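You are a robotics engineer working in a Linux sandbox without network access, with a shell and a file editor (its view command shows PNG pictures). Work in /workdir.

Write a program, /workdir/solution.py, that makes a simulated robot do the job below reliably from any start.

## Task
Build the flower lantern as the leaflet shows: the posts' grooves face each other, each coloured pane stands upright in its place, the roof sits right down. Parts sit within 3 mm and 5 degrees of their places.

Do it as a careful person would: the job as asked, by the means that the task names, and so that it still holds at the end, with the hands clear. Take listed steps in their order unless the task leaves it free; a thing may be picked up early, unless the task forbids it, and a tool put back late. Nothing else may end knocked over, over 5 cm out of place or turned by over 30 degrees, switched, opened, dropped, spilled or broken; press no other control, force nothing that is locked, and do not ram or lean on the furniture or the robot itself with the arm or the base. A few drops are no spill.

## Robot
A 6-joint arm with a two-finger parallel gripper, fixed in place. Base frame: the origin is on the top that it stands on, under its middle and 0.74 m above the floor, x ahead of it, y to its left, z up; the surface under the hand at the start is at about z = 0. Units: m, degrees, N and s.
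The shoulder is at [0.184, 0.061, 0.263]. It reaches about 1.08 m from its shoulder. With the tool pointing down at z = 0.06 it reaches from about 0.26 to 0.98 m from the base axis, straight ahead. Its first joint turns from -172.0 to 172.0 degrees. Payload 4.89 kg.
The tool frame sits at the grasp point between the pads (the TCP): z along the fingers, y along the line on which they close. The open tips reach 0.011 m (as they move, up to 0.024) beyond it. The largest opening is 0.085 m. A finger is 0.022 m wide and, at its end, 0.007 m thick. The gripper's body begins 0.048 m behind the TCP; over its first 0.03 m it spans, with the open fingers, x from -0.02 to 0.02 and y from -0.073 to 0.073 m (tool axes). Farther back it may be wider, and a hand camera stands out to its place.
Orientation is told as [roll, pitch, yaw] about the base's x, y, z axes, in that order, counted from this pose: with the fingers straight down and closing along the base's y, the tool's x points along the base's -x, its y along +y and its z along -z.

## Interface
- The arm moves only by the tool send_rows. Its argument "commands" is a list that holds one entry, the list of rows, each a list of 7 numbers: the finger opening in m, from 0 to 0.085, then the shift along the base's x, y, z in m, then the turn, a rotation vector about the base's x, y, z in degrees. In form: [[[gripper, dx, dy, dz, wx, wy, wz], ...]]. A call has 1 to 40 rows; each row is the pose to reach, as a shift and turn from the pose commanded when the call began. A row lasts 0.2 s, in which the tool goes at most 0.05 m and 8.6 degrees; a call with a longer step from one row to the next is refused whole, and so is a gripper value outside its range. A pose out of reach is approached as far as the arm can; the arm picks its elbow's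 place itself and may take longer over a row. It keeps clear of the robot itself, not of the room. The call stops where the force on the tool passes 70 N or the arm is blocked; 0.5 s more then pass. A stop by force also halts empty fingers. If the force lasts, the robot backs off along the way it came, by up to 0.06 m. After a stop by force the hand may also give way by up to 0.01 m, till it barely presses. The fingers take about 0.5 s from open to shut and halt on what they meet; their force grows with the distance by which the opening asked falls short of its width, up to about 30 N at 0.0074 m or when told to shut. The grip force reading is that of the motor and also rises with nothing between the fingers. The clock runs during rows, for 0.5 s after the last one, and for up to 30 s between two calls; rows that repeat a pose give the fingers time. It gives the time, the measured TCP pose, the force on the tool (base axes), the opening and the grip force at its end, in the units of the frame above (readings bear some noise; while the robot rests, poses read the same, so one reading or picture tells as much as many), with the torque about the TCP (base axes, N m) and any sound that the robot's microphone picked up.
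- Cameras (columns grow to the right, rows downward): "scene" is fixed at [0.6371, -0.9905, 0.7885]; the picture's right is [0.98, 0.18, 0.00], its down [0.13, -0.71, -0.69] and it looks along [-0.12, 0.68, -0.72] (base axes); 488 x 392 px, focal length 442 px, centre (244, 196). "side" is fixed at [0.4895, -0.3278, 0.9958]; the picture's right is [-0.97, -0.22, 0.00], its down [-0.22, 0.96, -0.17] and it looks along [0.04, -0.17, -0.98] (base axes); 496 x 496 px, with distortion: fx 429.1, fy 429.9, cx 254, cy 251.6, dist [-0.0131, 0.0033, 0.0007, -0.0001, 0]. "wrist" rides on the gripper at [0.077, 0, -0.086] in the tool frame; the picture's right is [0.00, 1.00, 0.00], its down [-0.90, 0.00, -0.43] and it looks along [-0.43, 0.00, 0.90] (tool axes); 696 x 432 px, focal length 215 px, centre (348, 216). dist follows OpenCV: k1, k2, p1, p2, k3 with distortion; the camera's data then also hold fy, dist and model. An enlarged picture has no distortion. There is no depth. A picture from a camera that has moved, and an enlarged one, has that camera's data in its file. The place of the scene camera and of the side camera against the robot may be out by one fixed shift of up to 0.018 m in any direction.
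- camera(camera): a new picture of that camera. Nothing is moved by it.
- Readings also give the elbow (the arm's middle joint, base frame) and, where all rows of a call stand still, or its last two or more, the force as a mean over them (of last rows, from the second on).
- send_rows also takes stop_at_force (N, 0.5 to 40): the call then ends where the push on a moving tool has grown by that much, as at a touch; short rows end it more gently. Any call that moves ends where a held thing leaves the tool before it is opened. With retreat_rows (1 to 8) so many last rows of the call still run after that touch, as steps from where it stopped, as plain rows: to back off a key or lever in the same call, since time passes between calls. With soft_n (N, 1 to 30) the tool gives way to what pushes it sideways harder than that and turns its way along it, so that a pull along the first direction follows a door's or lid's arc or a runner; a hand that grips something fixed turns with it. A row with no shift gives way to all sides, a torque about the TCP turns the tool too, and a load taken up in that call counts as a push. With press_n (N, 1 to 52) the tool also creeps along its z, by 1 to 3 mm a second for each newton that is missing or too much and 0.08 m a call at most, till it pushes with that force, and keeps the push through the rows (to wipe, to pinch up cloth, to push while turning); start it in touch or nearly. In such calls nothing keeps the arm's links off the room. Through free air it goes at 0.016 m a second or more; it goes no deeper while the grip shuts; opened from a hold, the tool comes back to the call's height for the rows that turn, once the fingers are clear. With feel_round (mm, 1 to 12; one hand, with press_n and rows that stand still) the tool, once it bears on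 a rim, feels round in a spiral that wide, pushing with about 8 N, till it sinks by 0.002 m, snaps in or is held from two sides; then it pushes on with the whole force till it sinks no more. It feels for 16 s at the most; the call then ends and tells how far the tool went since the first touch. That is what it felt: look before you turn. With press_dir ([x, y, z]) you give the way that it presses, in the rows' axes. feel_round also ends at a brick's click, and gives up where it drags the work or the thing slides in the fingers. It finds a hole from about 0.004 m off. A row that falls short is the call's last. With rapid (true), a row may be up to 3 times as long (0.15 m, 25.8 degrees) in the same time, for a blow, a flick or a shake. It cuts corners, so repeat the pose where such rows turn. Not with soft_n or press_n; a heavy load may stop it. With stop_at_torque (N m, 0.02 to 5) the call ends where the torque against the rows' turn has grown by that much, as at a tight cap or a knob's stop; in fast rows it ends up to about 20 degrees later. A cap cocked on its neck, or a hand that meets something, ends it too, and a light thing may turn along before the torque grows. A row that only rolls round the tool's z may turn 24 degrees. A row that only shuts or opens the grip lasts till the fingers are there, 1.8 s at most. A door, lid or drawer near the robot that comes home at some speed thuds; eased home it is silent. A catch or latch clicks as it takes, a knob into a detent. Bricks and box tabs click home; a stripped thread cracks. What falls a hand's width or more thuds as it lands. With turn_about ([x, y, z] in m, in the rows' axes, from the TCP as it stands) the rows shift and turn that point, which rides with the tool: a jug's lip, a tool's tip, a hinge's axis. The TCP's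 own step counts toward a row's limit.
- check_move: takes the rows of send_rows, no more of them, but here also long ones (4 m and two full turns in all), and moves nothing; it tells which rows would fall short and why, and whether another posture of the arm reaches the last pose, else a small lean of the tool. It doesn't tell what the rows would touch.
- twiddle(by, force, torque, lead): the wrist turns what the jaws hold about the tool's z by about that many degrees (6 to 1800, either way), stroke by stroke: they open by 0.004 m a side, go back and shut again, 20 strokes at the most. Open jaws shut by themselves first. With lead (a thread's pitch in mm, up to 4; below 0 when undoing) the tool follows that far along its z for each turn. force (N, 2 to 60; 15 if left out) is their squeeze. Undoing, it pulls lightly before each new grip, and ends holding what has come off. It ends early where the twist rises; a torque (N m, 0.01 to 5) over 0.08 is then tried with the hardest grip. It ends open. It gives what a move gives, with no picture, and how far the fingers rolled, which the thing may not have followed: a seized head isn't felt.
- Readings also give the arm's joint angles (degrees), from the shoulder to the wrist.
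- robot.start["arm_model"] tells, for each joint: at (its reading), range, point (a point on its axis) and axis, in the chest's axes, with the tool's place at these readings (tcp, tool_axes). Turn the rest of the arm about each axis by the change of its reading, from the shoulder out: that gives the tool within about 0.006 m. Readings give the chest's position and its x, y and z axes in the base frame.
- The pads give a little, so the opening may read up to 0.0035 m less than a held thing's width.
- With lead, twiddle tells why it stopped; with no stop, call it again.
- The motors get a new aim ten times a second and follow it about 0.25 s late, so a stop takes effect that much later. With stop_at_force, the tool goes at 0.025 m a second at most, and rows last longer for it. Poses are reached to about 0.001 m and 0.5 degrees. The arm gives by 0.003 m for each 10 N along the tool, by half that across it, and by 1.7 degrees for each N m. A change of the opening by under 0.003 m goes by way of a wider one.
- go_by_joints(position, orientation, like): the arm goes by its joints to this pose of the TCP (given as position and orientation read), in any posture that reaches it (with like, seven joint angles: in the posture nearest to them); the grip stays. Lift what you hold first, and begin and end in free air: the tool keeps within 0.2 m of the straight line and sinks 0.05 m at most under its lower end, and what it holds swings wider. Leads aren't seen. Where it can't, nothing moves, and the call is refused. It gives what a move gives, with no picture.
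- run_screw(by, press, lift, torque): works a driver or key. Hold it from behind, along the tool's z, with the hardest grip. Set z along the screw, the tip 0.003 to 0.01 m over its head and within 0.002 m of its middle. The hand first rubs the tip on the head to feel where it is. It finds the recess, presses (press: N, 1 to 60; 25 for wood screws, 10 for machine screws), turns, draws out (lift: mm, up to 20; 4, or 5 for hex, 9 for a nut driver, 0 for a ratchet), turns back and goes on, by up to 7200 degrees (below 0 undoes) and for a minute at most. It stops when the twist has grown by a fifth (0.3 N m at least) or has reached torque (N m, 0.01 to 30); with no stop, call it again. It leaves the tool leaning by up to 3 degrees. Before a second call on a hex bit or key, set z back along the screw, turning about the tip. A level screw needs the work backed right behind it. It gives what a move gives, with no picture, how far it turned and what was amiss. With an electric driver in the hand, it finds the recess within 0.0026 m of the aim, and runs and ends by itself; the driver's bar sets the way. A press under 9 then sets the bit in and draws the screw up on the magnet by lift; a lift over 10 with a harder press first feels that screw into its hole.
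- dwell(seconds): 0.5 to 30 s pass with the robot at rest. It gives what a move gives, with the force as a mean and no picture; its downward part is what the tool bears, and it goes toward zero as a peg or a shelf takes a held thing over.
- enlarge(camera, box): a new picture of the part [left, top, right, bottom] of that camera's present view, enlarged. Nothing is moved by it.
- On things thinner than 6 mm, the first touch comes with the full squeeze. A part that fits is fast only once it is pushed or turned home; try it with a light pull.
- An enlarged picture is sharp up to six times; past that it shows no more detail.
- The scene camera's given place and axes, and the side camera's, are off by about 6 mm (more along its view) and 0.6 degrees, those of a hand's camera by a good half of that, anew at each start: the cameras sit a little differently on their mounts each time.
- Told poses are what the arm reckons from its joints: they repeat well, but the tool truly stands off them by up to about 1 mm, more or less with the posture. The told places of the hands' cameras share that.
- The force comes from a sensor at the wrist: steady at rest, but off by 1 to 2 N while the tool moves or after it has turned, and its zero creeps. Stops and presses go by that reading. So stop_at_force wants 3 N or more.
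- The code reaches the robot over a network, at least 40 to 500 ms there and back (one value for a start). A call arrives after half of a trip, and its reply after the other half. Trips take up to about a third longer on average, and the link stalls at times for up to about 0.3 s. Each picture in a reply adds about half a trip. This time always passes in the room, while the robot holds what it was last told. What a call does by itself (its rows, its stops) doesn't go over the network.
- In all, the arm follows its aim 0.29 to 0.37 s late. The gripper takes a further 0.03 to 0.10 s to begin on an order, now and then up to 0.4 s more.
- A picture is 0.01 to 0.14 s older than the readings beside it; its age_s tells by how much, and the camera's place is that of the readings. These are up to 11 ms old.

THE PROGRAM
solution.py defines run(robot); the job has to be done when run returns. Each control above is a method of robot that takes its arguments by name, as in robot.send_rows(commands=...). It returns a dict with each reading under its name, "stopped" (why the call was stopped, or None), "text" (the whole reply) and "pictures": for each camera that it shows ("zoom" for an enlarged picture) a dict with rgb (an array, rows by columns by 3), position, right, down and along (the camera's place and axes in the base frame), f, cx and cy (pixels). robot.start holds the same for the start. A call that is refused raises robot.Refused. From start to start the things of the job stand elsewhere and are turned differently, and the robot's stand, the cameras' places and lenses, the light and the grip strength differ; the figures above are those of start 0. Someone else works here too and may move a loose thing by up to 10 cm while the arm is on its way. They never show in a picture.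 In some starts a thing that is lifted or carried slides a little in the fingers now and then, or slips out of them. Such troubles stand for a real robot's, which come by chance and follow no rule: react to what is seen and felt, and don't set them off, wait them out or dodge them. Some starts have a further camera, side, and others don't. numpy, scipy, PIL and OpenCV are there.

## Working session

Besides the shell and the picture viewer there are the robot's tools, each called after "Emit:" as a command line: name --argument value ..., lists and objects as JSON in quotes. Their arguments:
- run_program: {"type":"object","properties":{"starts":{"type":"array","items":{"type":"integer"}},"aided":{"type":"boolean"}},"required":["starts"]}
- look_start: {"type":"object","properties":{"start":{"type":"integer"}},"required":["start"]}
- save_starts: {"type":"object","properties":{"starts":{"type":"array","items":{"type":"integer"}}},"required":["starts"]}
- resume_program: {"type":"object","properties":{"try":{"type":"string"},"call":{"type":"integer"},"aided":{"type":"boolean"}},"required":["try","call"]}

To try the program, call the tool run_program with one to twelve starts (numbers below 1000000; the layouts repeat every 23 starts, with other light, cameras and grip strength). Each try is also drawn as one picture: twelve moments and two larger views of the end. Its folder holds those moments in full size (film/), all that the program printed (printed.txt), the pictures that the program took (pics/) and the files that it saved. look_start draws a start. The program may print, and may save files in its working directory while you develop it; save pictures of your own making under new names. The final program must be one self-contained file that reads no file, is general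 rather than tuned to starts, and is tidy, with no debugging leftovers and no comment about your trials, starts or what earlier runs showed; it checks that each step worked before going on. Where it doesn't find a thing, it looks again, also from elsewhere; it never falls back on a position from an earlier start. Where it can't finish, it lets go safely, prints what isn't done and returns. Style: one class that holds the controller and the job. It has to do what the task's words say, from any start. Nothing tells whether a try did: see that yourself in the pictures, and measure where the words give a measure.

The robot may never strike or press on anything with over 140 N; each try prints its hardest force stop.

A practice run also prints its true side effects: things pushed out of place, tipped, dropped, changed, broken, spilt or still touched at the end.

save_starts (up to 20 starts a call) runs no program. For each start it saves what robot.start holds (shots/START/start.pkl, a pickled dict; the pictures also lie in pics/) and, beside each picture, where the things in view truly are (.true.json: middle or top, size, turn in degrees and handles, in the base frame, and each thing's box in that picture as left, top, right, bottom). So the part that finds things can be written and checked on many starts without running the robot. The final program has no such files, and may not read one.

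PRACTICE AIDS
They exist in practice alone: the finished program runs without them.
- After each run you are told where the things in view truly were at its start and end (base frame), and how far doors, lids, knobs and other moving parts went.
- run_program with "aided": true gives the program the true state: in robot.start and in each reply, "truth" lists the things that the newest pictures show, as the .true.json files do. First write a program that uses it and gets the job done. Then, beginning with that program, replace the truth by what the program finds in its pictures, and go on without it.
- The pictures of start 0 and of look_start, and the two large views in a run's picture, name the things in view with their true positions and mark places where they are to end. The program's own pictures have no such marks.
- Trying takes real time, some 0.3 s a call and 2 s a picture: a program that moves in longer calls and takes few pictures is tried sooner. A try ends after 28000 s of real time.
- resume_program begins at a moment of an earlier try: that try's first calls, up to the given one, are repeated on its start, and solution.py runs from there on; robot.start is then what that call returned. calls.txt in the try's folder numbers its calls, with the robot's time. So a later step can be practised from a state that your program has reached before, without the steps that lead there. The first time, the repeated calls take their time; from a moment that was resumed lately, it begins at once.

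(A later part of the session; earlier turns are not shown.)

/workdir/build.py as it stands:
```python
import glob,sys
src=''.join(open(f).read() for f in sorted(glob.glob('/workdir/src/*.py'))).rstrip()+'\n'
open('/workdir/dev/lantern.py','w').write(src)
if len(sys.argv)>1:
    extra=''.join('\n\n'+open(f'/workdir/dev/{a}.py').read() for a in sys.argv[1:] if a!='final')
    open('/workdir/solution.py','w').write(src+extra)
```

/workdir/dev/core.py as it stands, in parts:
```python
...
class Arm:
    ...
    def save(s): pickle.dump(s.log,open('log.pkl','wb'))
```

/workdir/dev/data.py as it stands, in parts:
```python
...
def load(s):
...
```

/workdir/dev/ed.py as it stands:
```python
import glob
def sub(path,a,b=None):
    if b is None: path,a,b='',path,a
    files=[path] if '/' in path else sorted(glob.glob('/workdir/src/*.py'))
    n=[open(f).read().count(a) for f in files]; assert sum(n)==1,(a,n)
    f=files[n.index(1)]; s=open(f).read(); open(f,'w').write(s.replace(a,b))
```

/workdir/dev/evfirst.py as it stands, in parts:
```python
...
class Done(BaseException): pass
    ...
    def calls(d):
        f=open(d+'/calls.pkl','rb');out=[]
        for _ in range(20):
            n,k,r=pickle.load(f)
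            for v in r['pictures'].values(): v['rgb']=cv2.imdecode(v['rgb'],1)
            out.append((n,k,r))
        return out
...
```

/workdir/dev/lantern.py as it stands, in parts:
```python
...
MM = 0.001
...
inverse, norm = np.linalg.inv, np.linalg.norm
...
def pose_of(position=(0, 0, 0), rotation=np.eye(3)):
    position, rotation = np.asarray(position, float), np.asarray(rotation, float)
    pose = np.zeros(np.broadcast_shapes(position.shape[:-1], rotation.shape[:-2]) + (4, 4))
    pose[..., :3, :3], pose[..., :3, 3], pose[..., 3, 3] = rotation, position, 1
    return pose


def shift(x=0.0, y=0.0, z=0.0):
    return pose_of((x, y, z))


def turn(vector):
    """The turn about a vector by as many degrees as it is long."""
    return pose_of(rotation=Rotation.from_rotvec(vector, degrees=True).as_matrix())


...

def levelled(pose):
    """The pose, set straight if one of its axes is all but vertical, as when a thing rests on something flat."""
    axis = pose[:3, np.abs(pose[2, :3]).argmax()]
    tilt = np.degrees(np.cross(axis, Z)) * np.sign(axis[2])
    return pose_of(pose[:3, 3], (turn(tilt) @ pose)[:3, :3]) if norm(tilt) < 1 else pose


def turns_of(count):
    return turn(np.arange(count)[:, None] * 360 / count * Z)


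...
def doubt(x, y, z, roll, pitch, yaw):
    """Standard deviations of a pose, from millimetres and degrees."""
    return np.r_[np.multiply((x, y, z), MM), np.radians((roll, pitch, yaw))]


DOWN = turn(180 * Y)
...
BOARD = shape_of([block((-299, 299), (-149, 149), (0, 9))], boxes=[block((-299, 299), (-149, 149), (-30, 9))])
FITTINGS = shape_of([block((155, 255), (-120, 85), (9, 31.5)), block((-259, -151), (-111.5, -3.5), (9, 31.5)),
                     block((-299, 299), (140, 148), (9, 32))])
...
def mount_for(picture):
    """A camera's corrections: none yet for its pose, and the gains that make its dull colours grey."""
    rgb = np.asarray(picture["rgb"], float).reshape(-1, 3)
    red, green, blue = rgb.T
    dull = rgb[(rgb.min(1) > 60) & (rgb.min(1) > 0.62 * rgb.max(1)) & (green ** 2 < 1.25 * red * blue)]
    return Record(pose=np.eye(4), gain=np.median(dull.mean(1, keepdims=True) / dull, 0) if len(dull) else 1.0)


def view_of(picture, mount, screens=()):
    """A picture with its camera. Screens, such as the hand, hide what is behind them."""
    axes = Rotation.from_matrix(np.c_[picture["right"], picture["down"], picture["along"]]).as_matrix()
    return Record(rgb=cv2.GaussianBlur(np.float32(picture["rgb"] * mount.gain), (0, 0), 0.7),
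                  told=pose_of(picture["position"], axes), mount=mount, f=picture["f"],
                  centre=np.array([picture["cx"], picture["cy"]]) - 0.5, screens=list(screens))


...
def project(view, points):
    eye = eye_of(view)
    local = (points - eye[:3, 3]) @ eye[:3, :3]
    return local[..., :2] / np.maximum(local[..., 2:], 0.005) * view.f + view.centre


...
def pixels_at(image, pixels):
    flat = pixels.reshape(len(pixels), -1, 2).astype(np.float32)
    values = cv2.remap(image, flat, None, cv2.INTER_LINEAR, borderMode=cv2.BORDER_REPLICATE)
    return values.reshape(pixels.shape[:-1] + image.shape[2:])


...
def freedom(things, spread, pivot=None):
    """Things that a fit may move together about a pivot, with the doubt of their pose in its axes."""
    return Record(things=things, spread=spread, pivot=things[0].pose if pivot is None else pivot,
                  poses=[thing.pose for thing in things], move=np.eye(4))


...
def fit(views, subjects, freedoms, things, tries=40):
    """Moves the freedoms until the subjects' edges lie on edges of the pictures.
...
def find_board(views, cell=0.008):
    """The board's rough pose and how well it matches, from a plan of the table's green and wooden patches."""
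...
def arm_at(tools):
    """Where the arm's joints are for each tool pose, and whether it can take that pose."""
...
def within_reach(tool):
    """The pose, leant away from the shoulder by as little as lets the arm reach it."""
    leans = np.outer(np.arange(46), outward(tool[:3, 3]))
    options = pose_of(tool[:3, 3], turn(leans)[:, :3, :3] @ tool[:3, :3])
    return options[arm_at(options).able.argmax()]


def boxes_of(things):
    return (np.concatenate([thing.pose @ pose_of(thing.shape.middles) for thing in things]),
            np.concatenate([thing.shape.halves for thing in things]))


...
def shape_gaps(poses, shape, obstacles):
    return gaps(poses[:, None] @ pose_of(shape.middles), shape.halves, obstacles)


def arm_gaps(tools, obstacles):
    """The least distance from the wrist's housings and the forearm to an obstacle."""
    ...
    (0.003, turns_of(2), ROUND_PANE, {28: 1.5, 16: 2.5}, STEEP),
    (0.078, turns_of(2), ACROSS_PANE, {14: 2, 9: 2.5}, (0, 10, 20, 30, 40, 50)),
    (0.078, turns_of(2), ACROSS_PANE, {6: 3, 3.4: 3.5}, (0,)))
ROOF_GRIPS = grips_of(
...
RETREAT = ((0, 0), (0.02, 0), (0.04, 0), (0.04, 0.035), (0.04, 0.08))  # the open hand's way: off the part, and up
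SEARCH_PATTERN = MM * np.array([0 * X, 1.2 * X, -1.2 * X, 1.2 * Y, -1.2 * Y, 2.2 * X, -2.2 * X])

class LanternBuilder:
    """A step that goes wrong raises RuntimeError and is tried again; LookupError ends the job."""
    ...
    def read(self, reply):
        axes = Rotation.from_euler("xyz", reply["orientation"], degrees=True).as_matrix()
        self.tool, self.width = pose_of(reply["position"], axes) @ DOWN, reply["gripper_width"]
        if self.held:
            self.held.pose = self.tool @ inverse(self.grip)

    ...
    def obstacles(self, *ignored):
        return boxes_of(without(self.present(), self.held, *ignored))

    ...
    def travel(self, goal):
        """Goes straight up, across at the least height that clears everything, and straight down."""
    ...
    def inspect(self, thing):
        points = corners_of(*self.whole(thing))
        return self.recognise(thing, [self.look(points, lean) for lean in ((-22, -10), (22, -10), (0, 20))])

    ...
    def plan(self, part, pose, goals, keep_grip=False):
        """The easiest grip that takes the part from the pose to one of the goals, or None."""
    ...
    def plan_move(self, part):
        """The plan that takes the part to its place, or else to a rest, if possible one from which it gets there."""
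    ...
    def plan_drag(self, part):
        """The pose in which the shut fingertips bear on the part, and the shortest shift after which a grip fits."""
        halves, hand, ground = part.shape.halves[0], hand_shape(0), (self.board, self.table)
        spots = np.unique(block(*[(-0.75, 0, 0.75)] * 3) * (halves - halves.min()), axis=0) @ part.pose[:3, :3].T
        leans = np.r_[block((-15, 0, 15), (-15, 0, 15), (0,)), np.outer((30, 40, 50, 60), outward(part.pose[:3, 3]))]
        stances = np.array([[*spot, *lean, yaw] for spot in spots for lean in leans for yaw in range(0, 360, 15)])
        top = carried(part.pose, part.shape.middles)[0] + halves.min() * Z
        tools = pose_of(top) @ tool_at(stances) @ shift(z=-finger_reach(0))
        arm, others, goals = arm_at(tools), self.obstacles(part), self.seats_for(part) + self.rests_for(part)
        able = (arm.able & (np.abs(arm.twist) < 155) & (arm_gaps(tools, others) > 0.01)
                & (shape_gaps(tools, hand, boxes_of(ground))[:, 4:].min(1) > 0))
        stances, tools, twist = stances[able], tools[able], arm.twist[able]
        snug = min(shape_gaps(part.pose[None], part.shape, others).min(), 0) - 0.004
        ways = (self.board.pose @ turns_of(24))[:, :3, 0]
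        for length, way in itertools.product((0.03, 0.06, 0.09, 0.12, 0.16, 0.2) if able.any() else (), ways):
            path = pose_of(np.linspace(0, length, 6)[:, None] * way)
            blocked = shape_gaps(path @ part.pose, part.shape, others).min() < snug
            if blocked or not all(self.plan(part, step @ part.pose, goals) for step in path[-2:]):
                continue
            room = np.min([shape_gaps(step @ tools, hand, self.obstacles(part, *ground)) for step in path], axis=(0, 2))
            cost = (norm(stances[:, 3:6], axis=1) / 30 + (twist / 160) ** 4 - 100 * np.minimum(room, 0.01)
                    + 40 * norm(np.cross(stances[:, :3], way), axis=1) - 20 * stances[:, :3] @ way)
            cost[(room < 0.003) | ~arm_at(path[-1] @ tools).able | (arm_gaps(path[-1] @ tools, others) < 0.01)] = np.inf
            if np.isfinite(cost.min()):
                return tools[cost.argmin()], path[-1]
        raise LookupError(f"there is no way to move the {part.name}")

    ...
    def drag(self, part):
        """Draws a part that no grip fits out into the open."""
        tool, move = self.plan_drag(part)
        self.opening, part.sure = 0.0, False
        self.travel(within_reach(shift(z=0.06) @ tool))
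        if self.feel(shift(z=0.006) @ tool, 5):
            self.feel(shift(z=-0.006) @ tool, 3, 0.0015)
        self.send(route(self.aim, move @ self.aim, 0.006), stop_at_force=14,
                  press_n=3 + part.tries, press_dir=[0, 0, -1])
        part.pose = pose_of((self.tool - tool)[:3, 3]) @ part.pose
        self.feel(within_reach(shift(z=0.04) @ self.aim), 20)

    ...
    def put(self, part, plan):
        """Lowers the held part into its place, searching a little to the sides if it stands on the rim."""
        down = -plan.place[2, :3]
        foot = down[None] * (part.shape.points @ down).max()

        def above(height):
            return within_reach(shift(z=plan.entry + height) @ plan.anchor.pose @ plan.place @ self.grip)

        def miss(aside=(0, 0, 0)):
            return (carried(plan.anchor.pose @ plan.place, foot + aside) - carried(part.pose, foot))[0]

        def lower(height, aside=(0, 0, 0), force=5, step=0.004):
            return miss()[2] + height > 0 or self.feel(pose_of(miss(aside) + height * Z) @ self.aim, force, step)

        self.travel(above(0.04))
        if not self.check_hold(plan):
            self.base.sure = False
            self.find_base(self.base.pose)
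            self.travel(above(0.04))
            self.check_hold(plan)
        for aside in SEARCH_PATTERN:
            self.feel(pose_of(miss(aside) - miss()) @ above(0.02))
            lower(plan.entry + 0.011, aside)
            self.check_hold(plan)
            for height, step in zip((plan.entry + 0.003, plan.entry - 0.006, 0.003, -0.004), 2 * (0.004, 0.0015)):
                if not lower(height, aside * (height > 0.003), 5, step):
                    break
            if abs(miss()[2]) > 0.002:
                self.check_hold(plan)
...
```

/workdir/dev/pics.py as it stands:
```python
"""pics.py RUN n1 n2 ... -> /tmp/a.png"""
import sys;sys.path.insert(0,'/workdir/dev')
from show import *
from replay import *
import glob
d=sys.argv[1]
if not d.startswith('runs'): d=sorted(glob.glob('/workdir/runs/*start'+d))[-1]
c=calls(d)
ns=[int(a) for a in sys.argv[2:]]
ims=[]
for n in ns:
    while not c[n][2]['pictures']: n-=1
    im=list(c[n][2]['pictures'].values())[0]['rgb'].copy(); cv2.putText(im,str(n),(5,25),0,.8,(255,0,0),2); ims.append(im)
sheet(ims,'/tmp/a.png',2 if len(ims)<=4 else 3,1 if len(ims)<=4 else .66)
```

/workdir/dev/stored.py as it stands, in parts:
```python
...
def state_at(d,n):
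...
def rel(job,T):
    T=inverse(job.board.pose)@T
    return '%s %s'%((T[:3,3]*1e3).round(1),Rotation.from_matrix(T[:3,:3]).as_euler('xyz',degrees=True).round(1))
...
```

View /tmp/a.png

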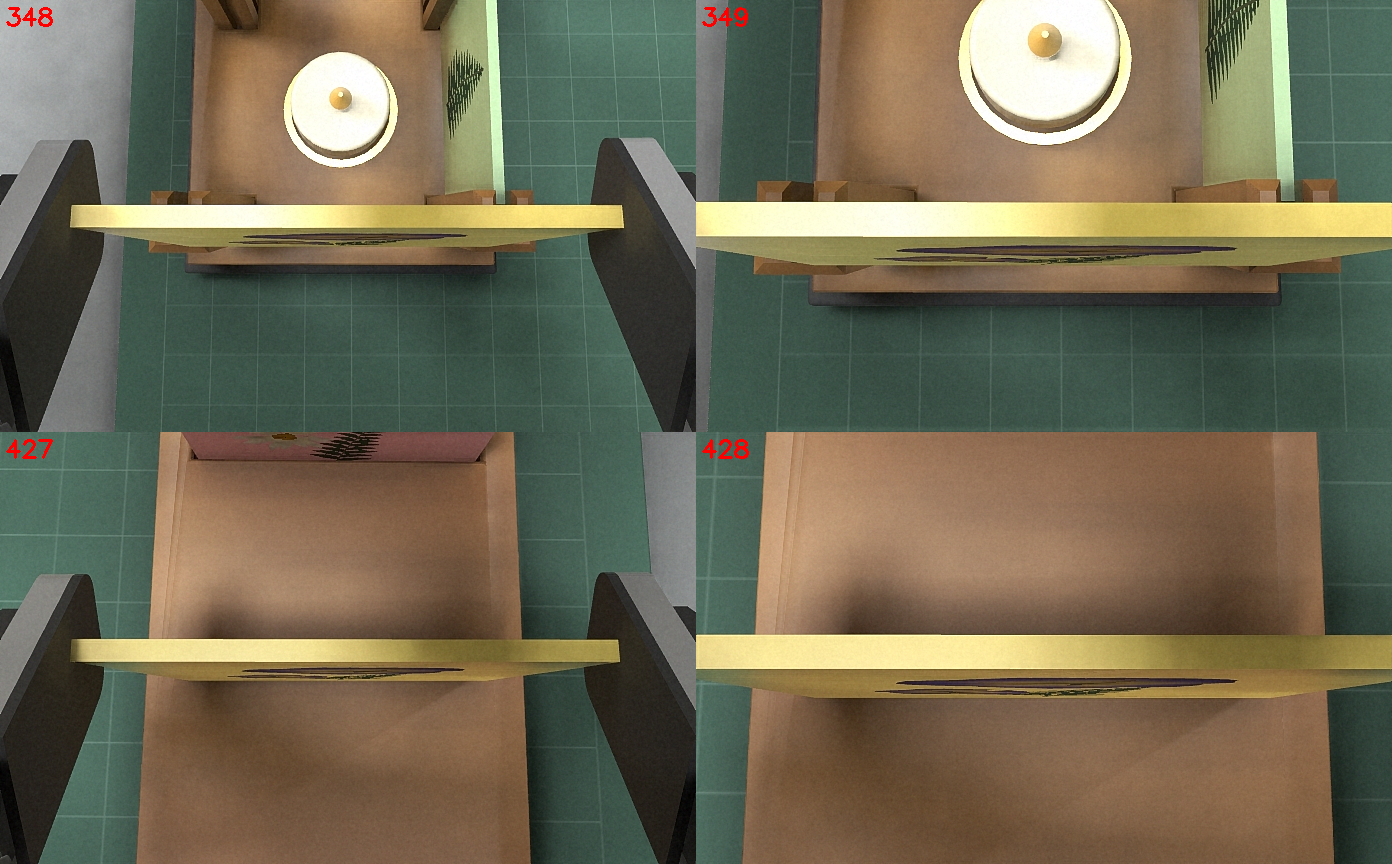

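```bash
cd /workdir && awk '/DROP green/,/SKIP green/' runs/047_start2000/log.txt | cut -c1-190; awk '/DROP green/,/SKIP green/' runs/047_start2001/log.txt | cut -c1-190; python dev/pics.py runs/047_start2000 225 214; cp /tmp/a.png /tmp/a1.png;  python dev/pics.py runs/047_start2001 190 183; cp /tmp/a.png /tmp/a2.png; python dev/pics.py runs/047_start2004 215 252;  python - <<'E'
from PIL import Image
ims=[Image.open(f) for f in ('/tmp/a1.png','/tmp/a2.png','/tmp/a.png')]
W=Image.new('RGB',(ims[0].width,sum(i.height for i in ims)));y=0
for i in ims: W.paste(i,(0,y));y+=i.height
W.save('/tmp/a.png')
E
```

```text
#174 DROP green pane 8 14 [ 58.8  10.1 260.6] [-0.  -1.9 -0.1]
green pane: dropped
#184 guesses green pane 4 [184.8  19.2  71.3] [-51.5  89.9 -52.8] | [170.   21.   56.3] [ 1.8 -1.1 -1.7] 
#190 recognise green pane True [184.9  19.1  71.2] [-51.6  89.9 -52.8] [0.73] 
#190 plan_drag [145.2  20.   97.1] [ -0.  -0. -30.] [ 0. 30.  0.] 
   #192 stopped in row 8: the force on the tool changed by as much a [] [0.6829, -0.5855, 0.1346] 324.6
#194 drag green pane [185.2  49.2 104. ] [-51.6  89.9 -52.8] 
#200 recognise green pane False [180.6  57.6 102.5] [-40.2  85.9 -42. ] [0.13] 
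#208 guesses green pane 1 [184.1  55.4  34.2] [90.   0.  91.1] (4s)
#214 recognise green pane True [184.1  55.4  34. ] [90.  0. 91.] [0.71] 
#214 plan_drag [183.5  83.6  59.9] [-0. -0. -0.] [-7.76 28.98 -0.  ] 
   #217 stopped in row 5: the force on the tool changed by as much a [] [0.7549, -0.5666, 0.0597] 374.7
#219 drag green pane [175.7  84.4  23.3] [90.  0. 91.] 
#225 recognise green pane False [176.8  92.4  30.2] [92.3  1.  91.4] [0.29] 
#233 guesses green pane 2 [177.  103.3  25.9] [89.7 24.5 89.8] | [154.  107.1  65.1] [ 28.6 -10.    1.6] (3s)
#239 recognise green pane True [177.1 103.6  26.4] [90.  24.2 89.9] [0.78] 
SKIP green pane there is no way to move the green pane
#174 DROP green pane 7 14 [ 88.7  21.4 260.4] [ 0.4 -1.4  0.1]
green pane: dropped
#184 guesses green pane 3 [14.8 39.  26.8] [90.  27.2 90. ] | [14.8 35.2  6.4] [ 90.    6.1 -90.1] (3s)
#190 recognise green pane True [14.8 39.1 28.2] [-90.   27.1  89.9] [0.72] 
SKIP green pane there is no way to move the green pane
```

View /tmp/a.png

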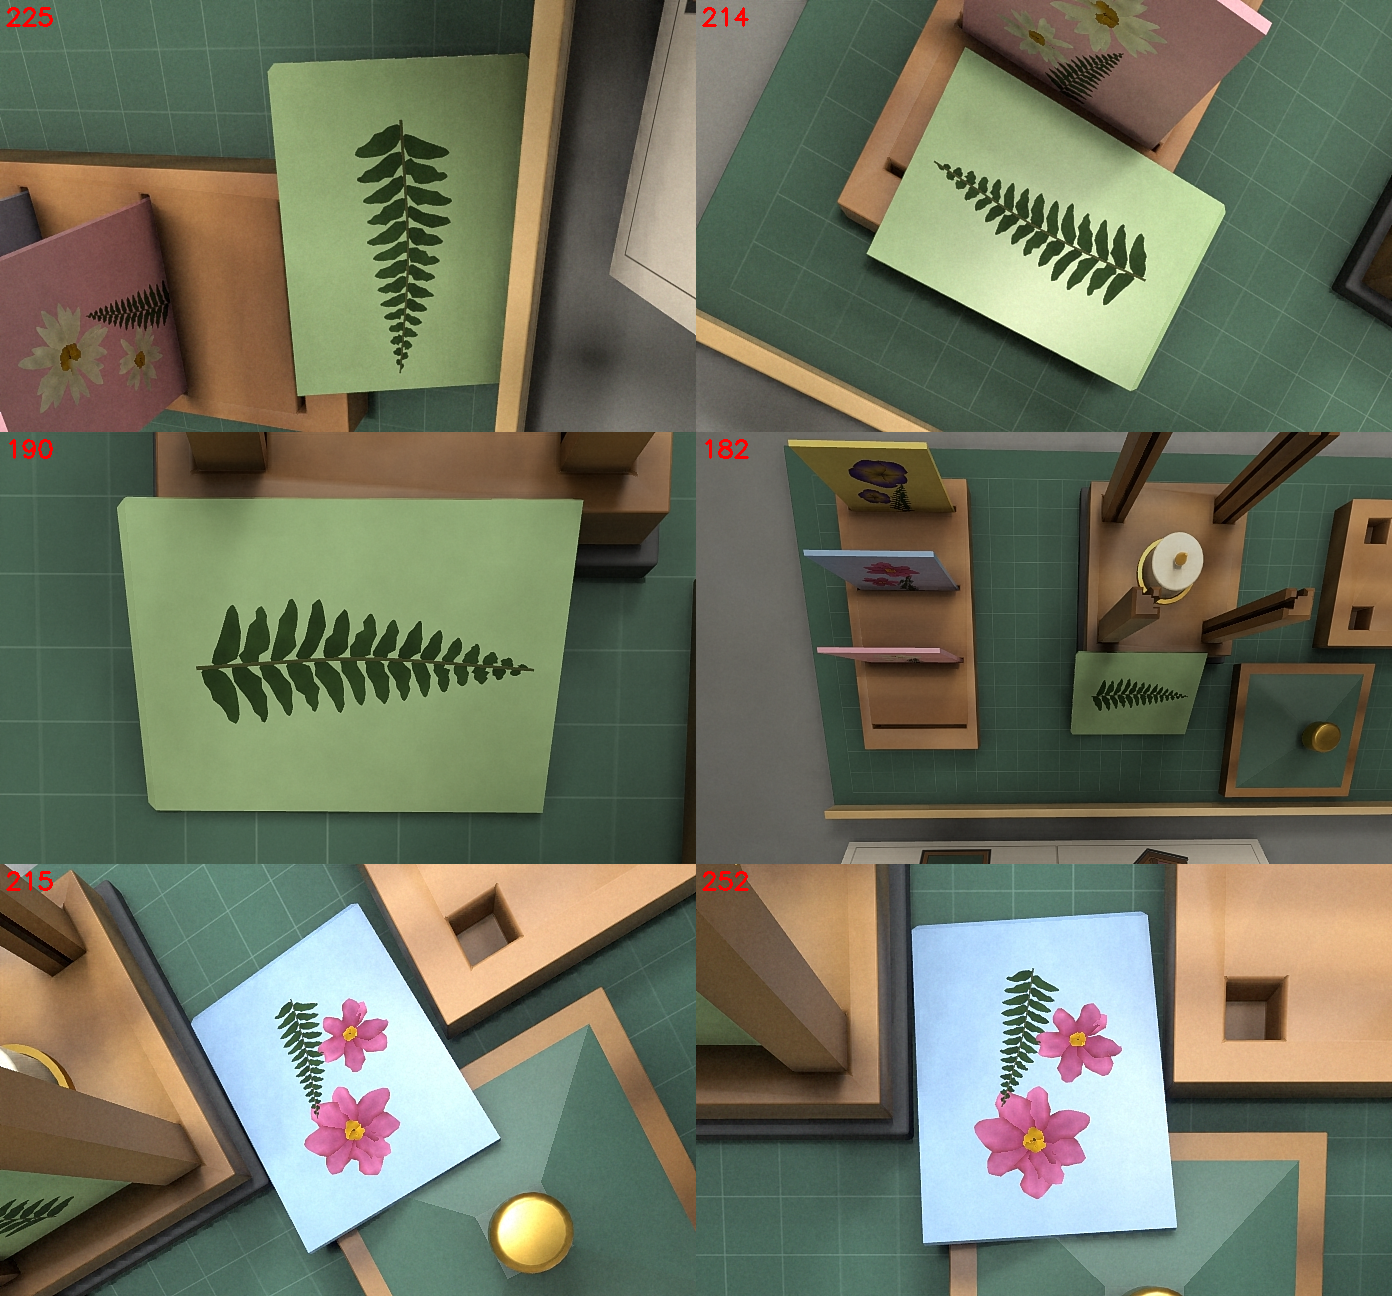

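```bash
cd /workdir && cat > /tmp/t.py <<'E'
from stored import *
c=RP.calls('runs/047_start2004')
for n in (218,219,220,230,255,266,291,301):
    print(n,{k:v for k,v in c[n][1].items() if k!='commands'},np.array(c[n][1]['commands'][0])[-1]*1e3); print('   ',c[n][2]['stopped'],c[n][2]['position'],c[n][2]['ft_force'])
print(c[219][2]['text'][:900])
for d,n in (('047_start2000',239),('047_start2001',190),('047_start2004',215),('047_start2000',214),('047_start2000',190)):
    j=state_at(d,n); p=[p for p in j.parts if not p.fitted][0] if 'x' else 0
    print(d,n,[(t.name,rel(j,t.pose)) for t in j.things if t.kind=='pane' and t.name[0] in 'gb'])
E
time ./p /tmp/t.py
```

```text
218 {'stop_at_force': 3} [  0.   0.   0. -12.   0.   0.   0.]
    stopped in row 6: the force on the tool changed by as much as was asked; the commanded pose now lies on the row's line, as far along as the tool got [0.421, -0.4211, 0.0409] [-0.6, 0.4, 0.0]
219 {'stop_at_force': 14, 'press_n': 5, 'press_dir': [0, 0, -1]} [  0.   -25.98 -15.01  -0.02   0.    -0.    -0.  ]
    stopped in row 6: the force on the tool passed its limit at 70 N (the readings are from after the stop); the commanded pose is now the measured one [0.4044, -0.4296, 0.0366] [-0.3, -0.5, -0.6]
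220 {'stop_at_force': 20} [ 0.  0.  0. 40. -0. -0. -0.]
    None [0.4044, -0.4295, 0.0751] [0.2, 0.1, -0.4]
230 {'stop_at_force': 14, 'press_n': 6, 'press_dir': [0, 0, -1]} [  0.   -84.83 -84.87  -0.06   0.    -0.    -0.  ]
    None [0.3238, -0.512, 0.0264] [1.7, 1.1, 2.5]
255 {'stop_at_force': 14, 'press_n': 7, 'press_dir': [0, 0, -1]} [  0.   -25.98 -15.01  -0.02   0.    -0.     0.  ]
    None [0.3968, -0.4333, 0.0347] [0.4, 0.4, 0.1]
266 {'stop_at_force': 14, 'press_n': 8, 'press_dir': [0, 0, -1]} [  0.   -84.83 -84.87  -0.06  -0.     0.     0.  ]
    stopped in row 8: the force on the tool changed by as much as was asked; the commanded pose now lies on the row's line, as far along as the tool got [0.3717, -0.4618, 0.0338] [-0.4, -0.4, 0.6]
291 {'stop_at_force': 14, 'press_n': 9, 'press_dir': [0, 0, -1]} [  0.   -84.83 -84.87  -0.06   0.     0.     0.  ]
    stopped in row 10: the force on the tool changed by as much as was asked; the commanded pose now lies on the row's line, as far along as the tool got [0.3836, -0.449, 0.0349] [0.4, -0.7, 0.8]
301 {'stop_at_force': 14, 'press_n': 10, 'press_dir': [0, 0, -1]} [   0.   -120.     -0.03   -0.06   -0.     -0.     -0.  ]
    stopped in row 9: the force on the tool changed by as much as was asked; the commanded pose now lies on the row's line, as far along as the tool got [0.3428, -0.4597, 0.0339] [-0.3, 0.2, 0.0]
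time: 358.6
position: [0.4044, -0.4296, 0.0366]
orientation: [-0.1, 0.2, -60.1]
ft_force: [-0.3, -0.5, -0.6]
ft_torque: [0.05, -0.06, -0.01]
gripper_width: 0.0
grasp_force: 0.0
joint angles: [-65.3, 33.7, 0.0, 115.8, 149.3, 90.1, -5.2]
elbow: [0.165, -0.2109, 0.617]
joints allow a turn about the tool's z of: [180.0, -170.0]
chest position: [-0.0001, -0.0002, 0.263]
chest axes: [[1.0, 0.0, 0.0], [0.0, 1.0, 0.0], [0.0, 0.0, 1.0]]
stops so far: 1, the hardest at 70 N
stopped in row 6: the force on the tool passed its limit at 70 N (the readings are from after the stop); the commanded pose is now the measured one
047_start2000 239 [('green pane', '[177.1 103.6  26.4] [90.  24.2 89.9]'), ('blue pane', '[204.3 -45.2  66.6] [-0. -0. -0.]')]
047_start2001 190 [('green pane', '[14.8 39.1 28.2] [-90.   27.1  89.9]'), ('blue pane', '[204.9 -45.   65.9] [ 0.   0.1 -0. ]')]
047_start2004 215 [('green pane', '[ -0.6 -11.9  96.9] [-0.  0.  0.]'), ('blue pane', '[-107.   -10.7   24.3] [-75.5   0.4   2.1]')]
047_start2000 214 [('green pane', '[184.1  55.4  34. ] [90.  0. 91.]'), ('blue pane', '[204.3 -45.2  66.6] [-0. -0. -0.]')]
047_start2000 190 [('green pane', '[184.9  19.1  71.2] [-51.6  89.9 -52.8]'), ('blue pane', '[204.3 -45.2  66.6] [-0. -0. -0.]')]
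real	2m28.933s
user	2m23.496s
sys	0m4.119s
```

```bash
cd /workdir && python - <<'E'
import glob,re
for f in sorted(glob.glob('runs/*/log.txt')):
    L=open(f).read().split('\n')
    for i,l in enumerate(L):
        if ' plan_drag ' in l:
            b=[x for x in L[:i] if ' recognise ' in x and 'True' in x]
            a=[x for x in L[i:] if ' recognise ' in x and 'True' in x]
            s=lambda x: re.sub(r'\s+',' ',x.split('True')[1])
            print(f[5:-8],b[-1].split()[2][:5] if b else '',s(b[-1]) if b else '','BY',re.sub(r'\s+',' ',l.split('] [')[-1]),'->',s(a[0]) if a else '')
E
```

```text
017_start322 blue  [109.1 -23.7 9.9] [-90. 0. 6.9] [0.84]  BY -7.76 28.98 -0. ]  ->  [106.7 4.8 9.2] [-90. 0. 11.] [0.82] 
018_start322 blue  [109. -24. 10.5] [-90. 0. 7.] [0.81]  BY -7.76 28.98 -0. ]  ->  [106.4 4.7 10.5] [-90. 0. 11.1] [0.77] 
018_start322 blue  [106.4 4.7 10.5] [-90. 0. 11.1] [0.77]  BY -7.76 28.98 -0. ]  ->  [99.9 33.9 10.5] [-90. 0. 12.6] [0.81] 
019_start326 roof  [-177.8 71.3 51.1] [151.6 -12.3 30.6] [0.41]  BY -30. 0. -0.]  ->  [-177.9 71.6 51. ] [151.4 -12.3 30.7] [0.41] 
019_start326 roof  [-177.9 71.6 51. ] [151.4 -12.3 30.7] [0.41]  BY -28.98 -7.76 -0. ]  ->  [-177.7 71.4 51. ] [151.5 -12.2 30.8] [0.4] 
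019_start326 roof  [-177.7 71.4 51. ] [151.5 -12.2 30.8] [0.4]  BY -28.98 -7.76 -0. ]  ->  [-177.7 71.7 51. ] [151.5 -12.4 31. ] [0.39] 
019_start326 roof  [-177.7 71.7 51. ] [151.5 -12.4 31. ] [0.39]  BY -28.98 -7.76 -0. ]  ->  [-177.5 71.7 51. ] [-165.9 -27.7 -65.5] [0.41] 
019_start326 roof  [-177.5 71.7 51. ] [-165.9 -27.7 -65.5] [0.41]  BY -60. 0. -0.]  ->  [-177.5 71.9 51.1] [151.7 -12.3 30.6] [0.42] 
019_start326 roof  [-177.5 71.9 51.1] [151.7 -12.3 30.6] [0.42]  BY -28.98 -7.76 -0. ]  ->  [-177.3 72. 51.1] [-166. -27.7 -65.7] [0.41] 
019_start326 roof  [-177.3 72. 51.1] [-166. -27.7 -65.7] [0.41]  BY -28.98 -7.76 -0. ]  ->  [-177.2 72. 50.9] [151.7 -12.3 31. ] [0.4] 
019_start326 roof  [-177.2 72. 50.9] [151.7 -12.3 31. ] [0.4]  BY -60. 0. -0.]  ->  [-177.2 72. 51. ] [151.7 -12.4 31. ] [0.4] 
019_start326 roof  [-177.2 72. 51. ] [151.7 -12.4 31. ] [0.4]  BY -60. 0. -0.]  ->  [-177.2 72. 51.1] [151.6 -12.4 30.8] [0.4] 
019_start326 roof  [-177.2 72. 51.1] [151.6 -12.4 30.8] [0.4]  BY -28.98 -7.76 -0. ]  ->  [-176.9 72.3 51. ] [-166. -27.6 -65.5] [0.37] 
019_start326 roof  [-176.9 72.3 51. ] [-166. -27.6 -65.5] [0.37]  BY -60. 0. -0.]  ->  [-176.9 72.3 51. ] [151.7 -12.6 31.1] [0.39] 
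019_start326 roof  [-176.9 72.3 51. ] [151.7 -12.6 31.1] [0.39]  BY -60. 0. -0.]  -> 
026_start343 green  [26.6 30.6 48.1] [-26.1 -89.9 29.8] [0.7]  BY 15. 25.98 -0. ]  ->  [36. 57.9 10.6] [ 89.9 -0. -90.7] [0.84] 
026_start343 green  [36. 57.9 10.6] [ 89.9 -0. -90.7] [0.84]  BY 30. 0. -0.]  ->  [66.6 57.7 10.6] [ 89.9 -0. -90.6] [0.78] 
047_start2000 green  [184.9 19.1 71.2] [-51.6 89.9 -52.8] [0.73]  BY  0. 30. 0.]  ->  [184.1 55.4 34. ] [90. 0. 91.] [0.71] 
047_start2000 green  [184.1 55.4 34. ] [90. 0. 91.] [0.71]  BY -7.76 28.98 -0. ]  ->  [177.1 103.6 26.4] [90. 24.2 89.9] [0.78] 
047_start2000 yello  [102.3 -76.5 30. ] [ 69. 0.1 -89.9] [0.74]  BY  0. 30. 0.]  ->  [102.7 -47.3 28. ] [ 69.1 0.3 -90.1] [0.74] 
047_start2001 yello  [138. -44.3 29.5] [-106.7 -5.1 72.7] [0.69]  BY -15. -25.98 0. ]  ->  [129. -68.8 27.9] [-104.2 -6.2 66.9] [0.76] 
047_start2004 blue  [-107. -10.7 24.3] [-75.5 0.4 2.1] [0.76]  BY  -7.76 -28.98 -0. ]  ->  [-107.5 -29.1 17.9] [-75.1 0.1 3.4] [0.5] 
047_start2004 blue  [-107.5 -29.1 17.9] [-75.1 0.1 3.4] [0.5]  BY  0. -120. -0.]  ->  [-108.6 -7.9 24.7] [-74.9 0.1 3.3] [0.75] 
047_start2004 blue  [-108.6 -7.9 24.7] [-74.9 0.1 3.3] [0.75]  BY  -7.76 -28.98 -0. ]  ->  [-109. -35.9 17.4] [-76.7 -0.2 3.7] [0.47] 
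047_start2004 blue  [-109. -35.9 17.4] [-76.7 -0.2 3.7] [0.47]  BY  0. -120. -0.]  ->  [-110.6 -14.7 23.3] [-76.5 -0.1 3.9] [0.72] 
047_start2004 blue  [-110.6 -14.7 23.3] [-76.5 -0.1 3.9] [0.72]  BY  0. -120. -0.]  ->  [-105.6 -60.8 10.8] [103.7 -0.4 5.3] [0.44] 
047_start2004 blue  [-105.6 -60.8 10.8] [103.7 -0.4 5.3] [0.44]  BY -84.85 -84.85 -0. ]  ->  [ 9.4 -49.9 157.9] [-94.7 5. 44.1] [0.79] 
```

```bash
cd /workdir && cat > /tmp/e.py <<'E'
from ed import sub
sub('''(0, 10, 20, 30, 40, 50)),
    (0.078''','''(0, 10, 20, 30, 50)),  # at 40 the camera sees only its edge
    (0.078''')
sub('''SEARCH_PATTERN = MM * np.array([0 * X, 1.2 * X, -1.2 * X, 1.2 * Y, -1.2 * Y, 2.2 * X, -2.2 * X])''',
'''SEARCH_PATTERN = MM * np.array([(0, 0), (1.2, 0), (-1.2, 0), (0, 1.2), (0, -1.2), (2.4, 0), (-2.4, 0), (3.6, 0),
                                (-3.6, 0)])  # along the pads and across them''')
sub('''        down = -plan.place[2, :3]
''','''        down, closing = -plan.place[2, :3], plan.grip[:3, 1]
''')
sub('''        for aside in SEARCH_PATTERN:''','''        for aside in SEARCH_PATTERN @ [np.cross(down, closing), closing]:''')
sub('''def levelled(pose):
    """The pose, set straight if one of its axes is all but vertical, as when a thing rests on something flat."""
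    axis = pose[:3, np.abs(pose[2, :3]).argmax()]
    tilt = np.degrees(np.cross(axis, Z)) * np.sign(axis[2])
    return pose_of(pose[:3, 3], (turn(tilt) @ pose)[:3, :3]) if norm(tilt) < 1 else pose''',
'''def levelled(pose, limit=1):
    """The pose, set straight if an axis is within so many degrees of the vertical, as on something flat."""
    axis = pose[:3, np.abs(pose[2, :3]).argmax()]
    tilt = np.degrees(np.arcsin(np.cross(axis, Z))) * np.sign(axis[2])
    return pose_of(pose[:3, 3], (turn(tilt) @ pose)[:3, :3]) if norm(tilt) < limit else pose''')
sub('''        """The pose in which the shut fingertips bear on the part, and the shortest shift after which a grip fits."""
''','''        """Where the shut fingertips bear on the part, and the shortest shift that lets it fall flat or a grip fit."""
''')
sub('''        ways = (self.board.pose @ turns_of(24))[:, :3, 0]
''','''        ways, flat = (self.board.pose @ turns_of(24))[:, :3, 0], levelled(part.pose, 45)
        flat = shift(z=-shape_gaps(flat[None], part.shape, boxes_of(ground)).min()) @ flat
''')
sub('''            blocked = shape_gaps(path @ part.pose, part.shape, others).min() < snug
            if blocked or not all(self.plan(part, step @ part.pose, goals) for step in path[-2:]):
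                continue
''','''            blocked = shape_gaps(path @ part.pose, part.shape, others).min() < snug
            propped = shape_gaps(path @ flat, part.shape, others).min(1) < -0.004
            falls = propped[0] and not propped[-2:].any()
            if blocked or not (falls or all(self.plan(part, step @ part.pose, goals) for step in path[-2:])):
                continue
''')
sub('''        self.opening, part.sure = 0.0, False
        self.travel(within_reach(shift(z=0.06) @ tool))
''','''        self.opening = 0.0
        self.travel(within_reach(shift(z=0.06) @ tool))
''')
sub('''        part.pose = pose_of((self.tool - tool)[:3, 3]) @ part.pose
''','''        part.lost, part.haunts = True, [part.pose, pose_of((self.tool - tool)[:3, 3] * [1, 1, 0]) @ part.pose]
''')
E
./p /tmp/e.py && python build.py && awk 'length>120' dev/lantern.py; cat > /tmp/t.py <<'E'
from stored import *
import time
for d,n,c in (('047_start2000',239,'green'),('047_start2001',190,'green'),('047_start2004',215,'blue'),('047_start2000',214,'green'),('047_start2000',190,'green')):
    j=state_at(d,n); p=[t for t in j.things if t.colour==c][0]; t0=time.time()
    try: r=j.plan_drag(p); print(d,n,rel(j,r[0]@DOWN),r[1][:3,3]@j.board.pose[:3,:3]*1e3,time.time()-t0)
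    except LookupError as e: print(d,n,e,time.time()-t0)
E
./p /tmp/t.py
```

```text
047_start2000 239 there is no way to move the green pane 0.6243417263031006
047_start2001 190 [54.6 64.1 41.2] [ 0.  0. 30.] [25.98 15.   -0.  ] 0.6758441925048828
047_start2004 215 [-105.7  -49.2   40.3] [ -0.   0. -15.] [ -7.76 -28.98  -0.  ] 0.8741068840026855
047_start2000 214 [183.5  83.6  59.9] [-0. -0. -0.] [-7.76 28.98 -0.  ] 0.6302151679992676
047_start2000 190 [145.2  20.   97.1] [ -0.  -0. -30.] [ 0. 30.  0.] 0.7064566612243652
```

```bash
cd /workdir && cat > /tmp/t.py <<'E'
from stored import *
import time,inspect,textwrap
src=textwrap.dedent(inspect.getsource(LanternBuilder.plan_drag))
src=src.replace("        if blocked or","        if length==0.12: print((way@self.board.pose[:3,:3]).round(2),blocked,propped*1,able.sum(),(shape_gaps(path @ flat, part.shape, others).min(1)*1e3).round(1))\n        if blocked or")
src=src.replace("        if np.isfinite(cost.min())","        print('   ',length,room.max(),arm_at(path[-1] @ tools).able.sum(),(arm_gaps(path[-1] @ tools, others) > 0.01).sum())\n        if np.isfinite(cost.min())")
exec(src)
j=state_at('047_start2000',239); p=[t for t in j.things if t.colour=='green'][0]
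plan_drag(j,p)
E
./p /tmp/t.py 2>&1 | tail -40
```

```text
[ 1. -0.  0.] False [0 0 0 0 0 0] 1100 [-3.6 -3.6 -3.6 -3.6 -3.6 -3.6]
[0.97 0.26 0.  ] True [0 0 0 0 0 0] 1100 [-3.6 -3.6 -3.6 -3.2 -3.2 -3.3]
[0.87 0.5  0.  ] True [0 0 0 0 1 1] 1100 [ -3.6  -3.6  -3.2  -3.3 -11.4 -21.1]
[0.71 0.71 0.  ] True [0 0 0 1 1 1] 1100 [ -3.6  -3.5  -3.3 -13.8 -27.5 -41.3]
[0.5  0.87 0.  ] True [0 0 1 1 1 1] 1100 [ -3.6  -3.2  -6.2 -23.1 -39.9 -54.7]
[0.26 0.97 0.  ] True [0 0 1 1 1 1] 1100 [ -3.6  -3.2 -10.1 -28.9 -47.6 -61.8]
[0. 1. 0.] True [0 0 1 1 1 1] 1100 [ -3.6  -3.2 -11.4 -30.9 -50.1 -64.2]
[-0.26  0.97  0.  ] True [0 0 1 1 1 1] 1100 [ -3.6  -3.2 -10.1 -28.9 -47.6 -61.8]
[-0.5   0.87  0.  ] True [0 0 1 1 1 1] 1100 [ -3.6  -3.2  -6.2 -23.1 -39.9 -54.7]
[-0.71  0.71  0.  ] True [0 0 0 1 1 1] 1100 [ -3.6  -3.5  -3.3 -13.8 -27.5 -41.3]
[-0.87  0.5  -0.  ] True [0 0 0 0 1 1] 1100 [ -3.6  -3.6  -3.2  -3.3 -11.4 -21.1]
[-0.97  0.26 -0.  ] True [0 0 0 0 0 0] 1100 [-3.6 -3.6 -3.6 -3.2 -3.3 -3.3]
[-1.  0. -0.] False [0 0 0 0 0 0] 1100 [-3.6 -3.6 -3.6 -3.6 -2.7 -2.7]
[-0.97 -0.26 -0.  ] True [0 0 0 0 0 0] 1100 [-3.6 -3.6 -3.6 -3.6  0.   0. ]
[-0.87 -0.5  -0.  ] True [0 0 0 0 0 1] 1100 [-3.6 -3.6 -3.6 -3.6  0.  -4.2]
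[-0.71 -0.71 -0.  ] True [0 0 0 0 1 1] 1100 [-3.6 -3.6 -3.6 -3.6 -4.2 -4.2]
[-0.5  -0.87 -0.  ] True [0 0 0 0 0 0] 1100 [-3.6 -3.6 -3.6 -3.6 -3.6 -3.6]
[-0.26 -0.97 -0.  ] True [0 0 0 0 0 0] 1100 [-3.6 -3.6 -3.6 -3.6 -3.6 -3.6]
[-0. -1. -0.] True [0 0 0 0 0 0] 1100 [-3.6 -3.6 -3.6 -3.6 -3.6 -3.6]
[ 0.26 -0.97 -0.  ] True [0 0 0 0 0 0] 1100 [-3.6 -3.6 -3.6 -3.6 -3.6 -3.6]
[ 0.5  -0.87 -0.  ] True [0 0 0 0 0 0] 1100 [-3.6 -3.6 -3.6 -3.6 -3.6 -3.6]
[ 0.71 -0.71  0.  ] True [0 0 0 0 0 0] 1100 [-3.6 -3.6 -3.6 -3.6 -3.6 -3.6]
[ 0.87 -0.5   0.  ] True [0 0 0 0 0 0] 1100 [-3.6 -3.6 -3.6 -3.6 -3.6 -3.6]
[ 0.97 -0.26  0.  ] True [0 0 0 0 0 0] 1100 [-3.6 -3.6 -3.6 -3.6 -3.6 -3.6]
Traceback (most recent call last):
  File "/tmp/t.py", line 8, in <module>
    plan_drag(j,p)
    ~~~~~~~~~^^^^^
  File "<string>", line 31, in plan_drag
LookupError: there is no way to move the green pane
```

```bash
cd /workdir && cat > /tmp/e.py <<'E'
from ed import sub
sub('''flat = shift(z=-shape_gaps(flat[None]''','''flat = shift(z=0.005 - shape_gaps(flat[None]''')
E
./p /tmp/e.py && python build.py; cat > /tmp/t.py <<'E'
from stored import *
import time
for d,n,c in (('047_start2000',239,'green'),('047_start2001',190,'green'),('047_start2004',215,'blue'),('047_start2000',214,'green'),('047_start2000',190,'green')):
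    j=state_at(d,n); p=[t for t in j.things if t.colour==c][0]; t0=time.time()
    for k in range(3):
        try: r=j.plan_drag(p); print(d,n,rel(j,r[0]@DOWN),r[1][:3,3]@j.board.pose[:3,:3]*1e3,time.time()-t0)
        except LookupError as e: print(d,n,e,time.time()-t0); break
        f=levelled(r[1]@p.pose,45); f[2,3]=.0105
        if shape_gaps(shift(z=.005)[None]@f,p.shape,j.obstacles(p)).min()<-.004: print('  propped'); break
        p.pose=f; pl=j.plan_move(p); print('  flat',rel(j,f),pl and pl.cost)
        if pl: break
E
./p /tmp/t.py
```

```text
047_start2000 239 [137.4 103.7  52.3] [ -0.  -0. -15.] [-120.    0.   -0.] 0.7371654510498047
  flat [ 57.1 103.6  10. ] [90.   0.4 89.9] None
047_start2000 239 [ 96.9 103.6  35.9] [-0. -0. -0.] [28.98  7.76  0.  ] 1.354928970336914
  propped
047_start2001 190 [54.6 64.1 41.2] [ 0.  0. 30.] [25.98 15.   -0.  ] 0.7543258666992188
  flat [40.8 54.1 10.1] [-89.9   0.5  89.9] None
047_start2001 190 there is no way to move the green pane 4.141161203384399
047_start2004 215 [-105.7  -49.2   40.3] [ -0.   0. -15.] [ -7.76 -28.98  -0.  ] 1.0387229919433594
  propped
047_start2000 214 [183.5  83.6  59.9] [-0. -0. -0.] [-7.76 28.98 -0.  ] 0.6916370391845703
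  propped
047_start2000 190 [145.2  20.   97.1] [ -0.  -0. -30.] [ 0. 30.  0.] 0.7763152122497559
  propped
```

```bash
cd /workdir && cat > /tmp/e.py <<'E'
from ed import sub
sub('''np.degrees(np.arcsin(np.cross(axis, Z))) *''','''np.degrees(np.cross(axis, Z)) *''')
E
./p /tmp/e.py && python build.py; sed -i 's/f=levelled(r\[1\]@p.pose,45); f\[2,3\]=.0105/f=levelled(levelled(r[1]@p.pose,45),45); f=shift(z=-shape_gaps(f[None],p.shape,boxes_of([j.board,j.table])).min())@f/' /tmp/t.py; ./p /tmp/t.py
cat > /tmp/m.py <<'E'
from stored import *
import time,sys
j=state_at('047_start2001',190); p=[t for t in j.things if t.colour=='green'][0]
for yaw in range(0,360,30):
    s=''
    for x,y in ((.04,.055),(.06,.075),(.09,.07),(.11,.0),(.11,-.06),(.11,-.12),(.1,-.2),(0,-.2),(-.11,-.06),(-.11,-.2),(.3,-.1)):
        f=j.board.pose@shift(x,y,.02)@turn(yaw*Z)@turn(90*X); f=shift(z=-shape_gaps(f[None],p.shape,boxes_of([j.board,j.table])).min())@f
        p.pose=f
        if shape_gaps(shift(z=.005)[None]@f,p.shape,j.obstacles(p)).min()<0: s+='   . ';continue
        pl=j.plan_move(p)
        if pl: s+=' %s%2.0f '%(pl.anchor.name[1]+('U' if pl.place[2,2]>.5 else 'f'),pl.cost); s=s[:-1]; continue
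        try: r=j.plan_drag(p); s+=' d%3.0f'%(norm(r[1][:3,3])*1e3)
        except LookupError: s+=' XXXX'
    print('%3d'%yaw,s,flush=True)
E
time ./p /tmp/m.py
```

```text
047_start2000 239 [137.4 103.7  52.3] [ -0.  -0. -15.] [-120.    0.   -0.] 0.6078205108642578
  flat [ 57.1 103.6  10.6] [90.   0.  89.9] None
047_start2000 239 [ 96.9 103.6  36.5] [-0. -0. -0.] [28.98  7.76  0.  ] 1.2959294319152832
  propped
047_start2001 190 [54.6 64.1 41.2] [ 0.  0. 30.] [25.98 15.   -0.  ] 0.754464864730835
  flat [40.8 54.1 10.6] [-89.9  -0.   89.9] 18.588313687256992
047_start2004 215 [-105.7  -49.2   40.3] [ -0.   0. -15.] [ -7.76 -28.98  -0.  ] 0.9727230072021484
  propped
047_start2000 214 [183.5  83.6  59.9] [-0. -0. -0.] [-7.76 28.98 -0.  ] 0.6206467151641846
  propped
047_start2000 190 [145.2  20.   97.1] [ -0.  -0. -30.] [ 0. 30.  0.] 0.7058963775634766
  propped
  0    .  of18 aU21 d 30 d 60 aU13 aU13 aU13 d 60 aU13 d 60
 30    .    .  aU23   .    .    .  aU13 aU13   .  aU13   . 
 60    .  of18   .    .    .    .  aU14 aU13   .  aU13   . 
 90  of19 of18 of18   .    .    .  aU15 aU14   .  aU14   . 
120    .  aU23   .    .    .    .  aU18 aU20   .  aU19   . 
150    .    .  aU22   .    .    .  aU18 aU19   .  aU18   . 
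180    .  aU19 aU19 d 30 d 60 of17 aU15 aU17 d 60 aU15 d 60
210    .    .  aU20   .    .    .  aU19 aU20   .  aU16   . 
240    .  aU22   .    .    .    .  aU18 aU19   .  aU17   . 
270  of19 aU21 aU22   .    .    .  aU14 aU13   .  aU13   . 
300    .  aU22   .    .    .    .  aU13 aU13   .  aU13   . 
330    .    .  of18   .    .    .  aU13 aU13   .  aU13   . 
real	0m21.521s
user	0m20.652s
sys	0m0.834s
```

```bash
cd /workdir && cat > /tmp/g.py <<'E'
from stored import *
import lantern as L, json
from PIL import Image
def pic(f):
    d=json.load(open(f+'.json')); d['rgb']=np.asarray(Image.open(f+'.png').convert('RGB')); return d
D='runs/035_start406/pics/'
c=RP.calls('runs/039_start406')
score,pose=find_board([view_of(p,mount_for(p)) for p in c[0][2]['pictures'].values()])
pr=lambda T:'%s %s'%((T[:3,3]*1e3).round(1),Rotation.from_matrix(T[:3,:3]).as_euler('xyz',degrees=True).round(2))
print(score,pr(pose))
s0=L.in_sight
def sight(view,points,things):
    if not hasattr(view,'dark'): view.dark=cv2.erode(view.rgb.min(2),np.ones((K,K)))
    return s0(view,points,things)&(pixels_at(view.dark,project(view,points)[:,None])[:,0]<235)
mount=Record(pose=np.eye(4),gain=1.0)
wide=[view_of(pic(D+n),mount) for n in ('006_wrist','010_wrist','014_wrist')]
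close=[view_of(pic('runs/039_start406/pics/%03d_zoom'%n),mount) for n in (5,8,10)]
for K in (0,9):
  L.in_sight=sight if K else s0
  for views in ([wide[0]],[wide[1]],[wide[2]],wide,close,wide+close):
    mount.pose=np.eye(4)
    b,f=Record(pose=pose,shape=BOARD),Record(pose=pose,shape=FITTINGS)
    r=fit(views,[b,f],[freedom([b,f],doubt(12,12,.1,.1,.1,2)),freedom([mount],doubt(1,1,4,.4,.4,.1))],[b,f],200)
    print(K,len(views),round(r,2),pr(b.pose),pr(mount.pose))
E
./p /tmp/g.py
```

```text
0.9849083722601509 [ 532. -468.    0.] [  0.   0. -45.]
0 1 0.32 [ 524.5 -465.5   -0. ] [  0.02   0.01 -44.72] [-0.   0.  -0.4] [ 0.22 -0.2  -0.01]
0 1 0.32 [ 526.  -461.4    0. ] [  0.    -0.   -44.69] [-0.1 -0.   1.1] [ 0.06 -0.06  0.  ]
0 1 0.21 [ 525.1 -461.1    0. ] [ -0.     0.   -44.72] [-0.1 -0.1  3. ] [ 0.07 -0.06  0.  ]
0 3 0.28 [ 525.2 -464.3    0. ] [  0.01   0.01 -44.8 ] [-0.1  0.   0.2] [ 0.2  -0.2   0.08]
0 3 0.33 [ 527.8 -462.5    0. ] [  0.04   0.09 -44.87] [ 0.4 -0.   0.4] [-0.13 -0.56  0.02]
0 6 0.29 [ 529.1 -461.2    0. ] [  0.12   0.01 -44.88] [-0.7  0.6  1.7] [-0.19 -0.23  0.13]
9 1 0.54 [ 526.  -465.1   -0. ] [  0.01   0.02 -44.57] [-0.   0.  -0.5] [ 0.14 -0.29 -0.01]
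9 1 0.55 [ 525.7 -461.5    0. ] [  0.    -0.   -44.69] [-0.1 -0.   1.1] [ 0.07 -0.04  0.  ]
9 1 0.54 [ 525.  -460.8    0. ] [ -0.    -0.   -44.69] [-0.1 -0.1  2.9] [ 0.05 -0.04  0.  ]
9 3 0.54 [ 525.3 -463.     0. ] [  0.01   0.01 -44.68] [-0.1  0.   0.1] [ 0.12 -0.1   0.05]
9 3 0.56 [ 527.7 -462.7    0. ] [  0.03   0.1  -44.87] [ 0.4 -0.1  0.2] [-0.14 -0.62  0.02]
9 6 0.54 [ 529.4 -461.1   -0. ] [  0.13  -0.03 -44.89] [-0.5  0.9  1.8] [-0.19 -0.26  0.14]
```

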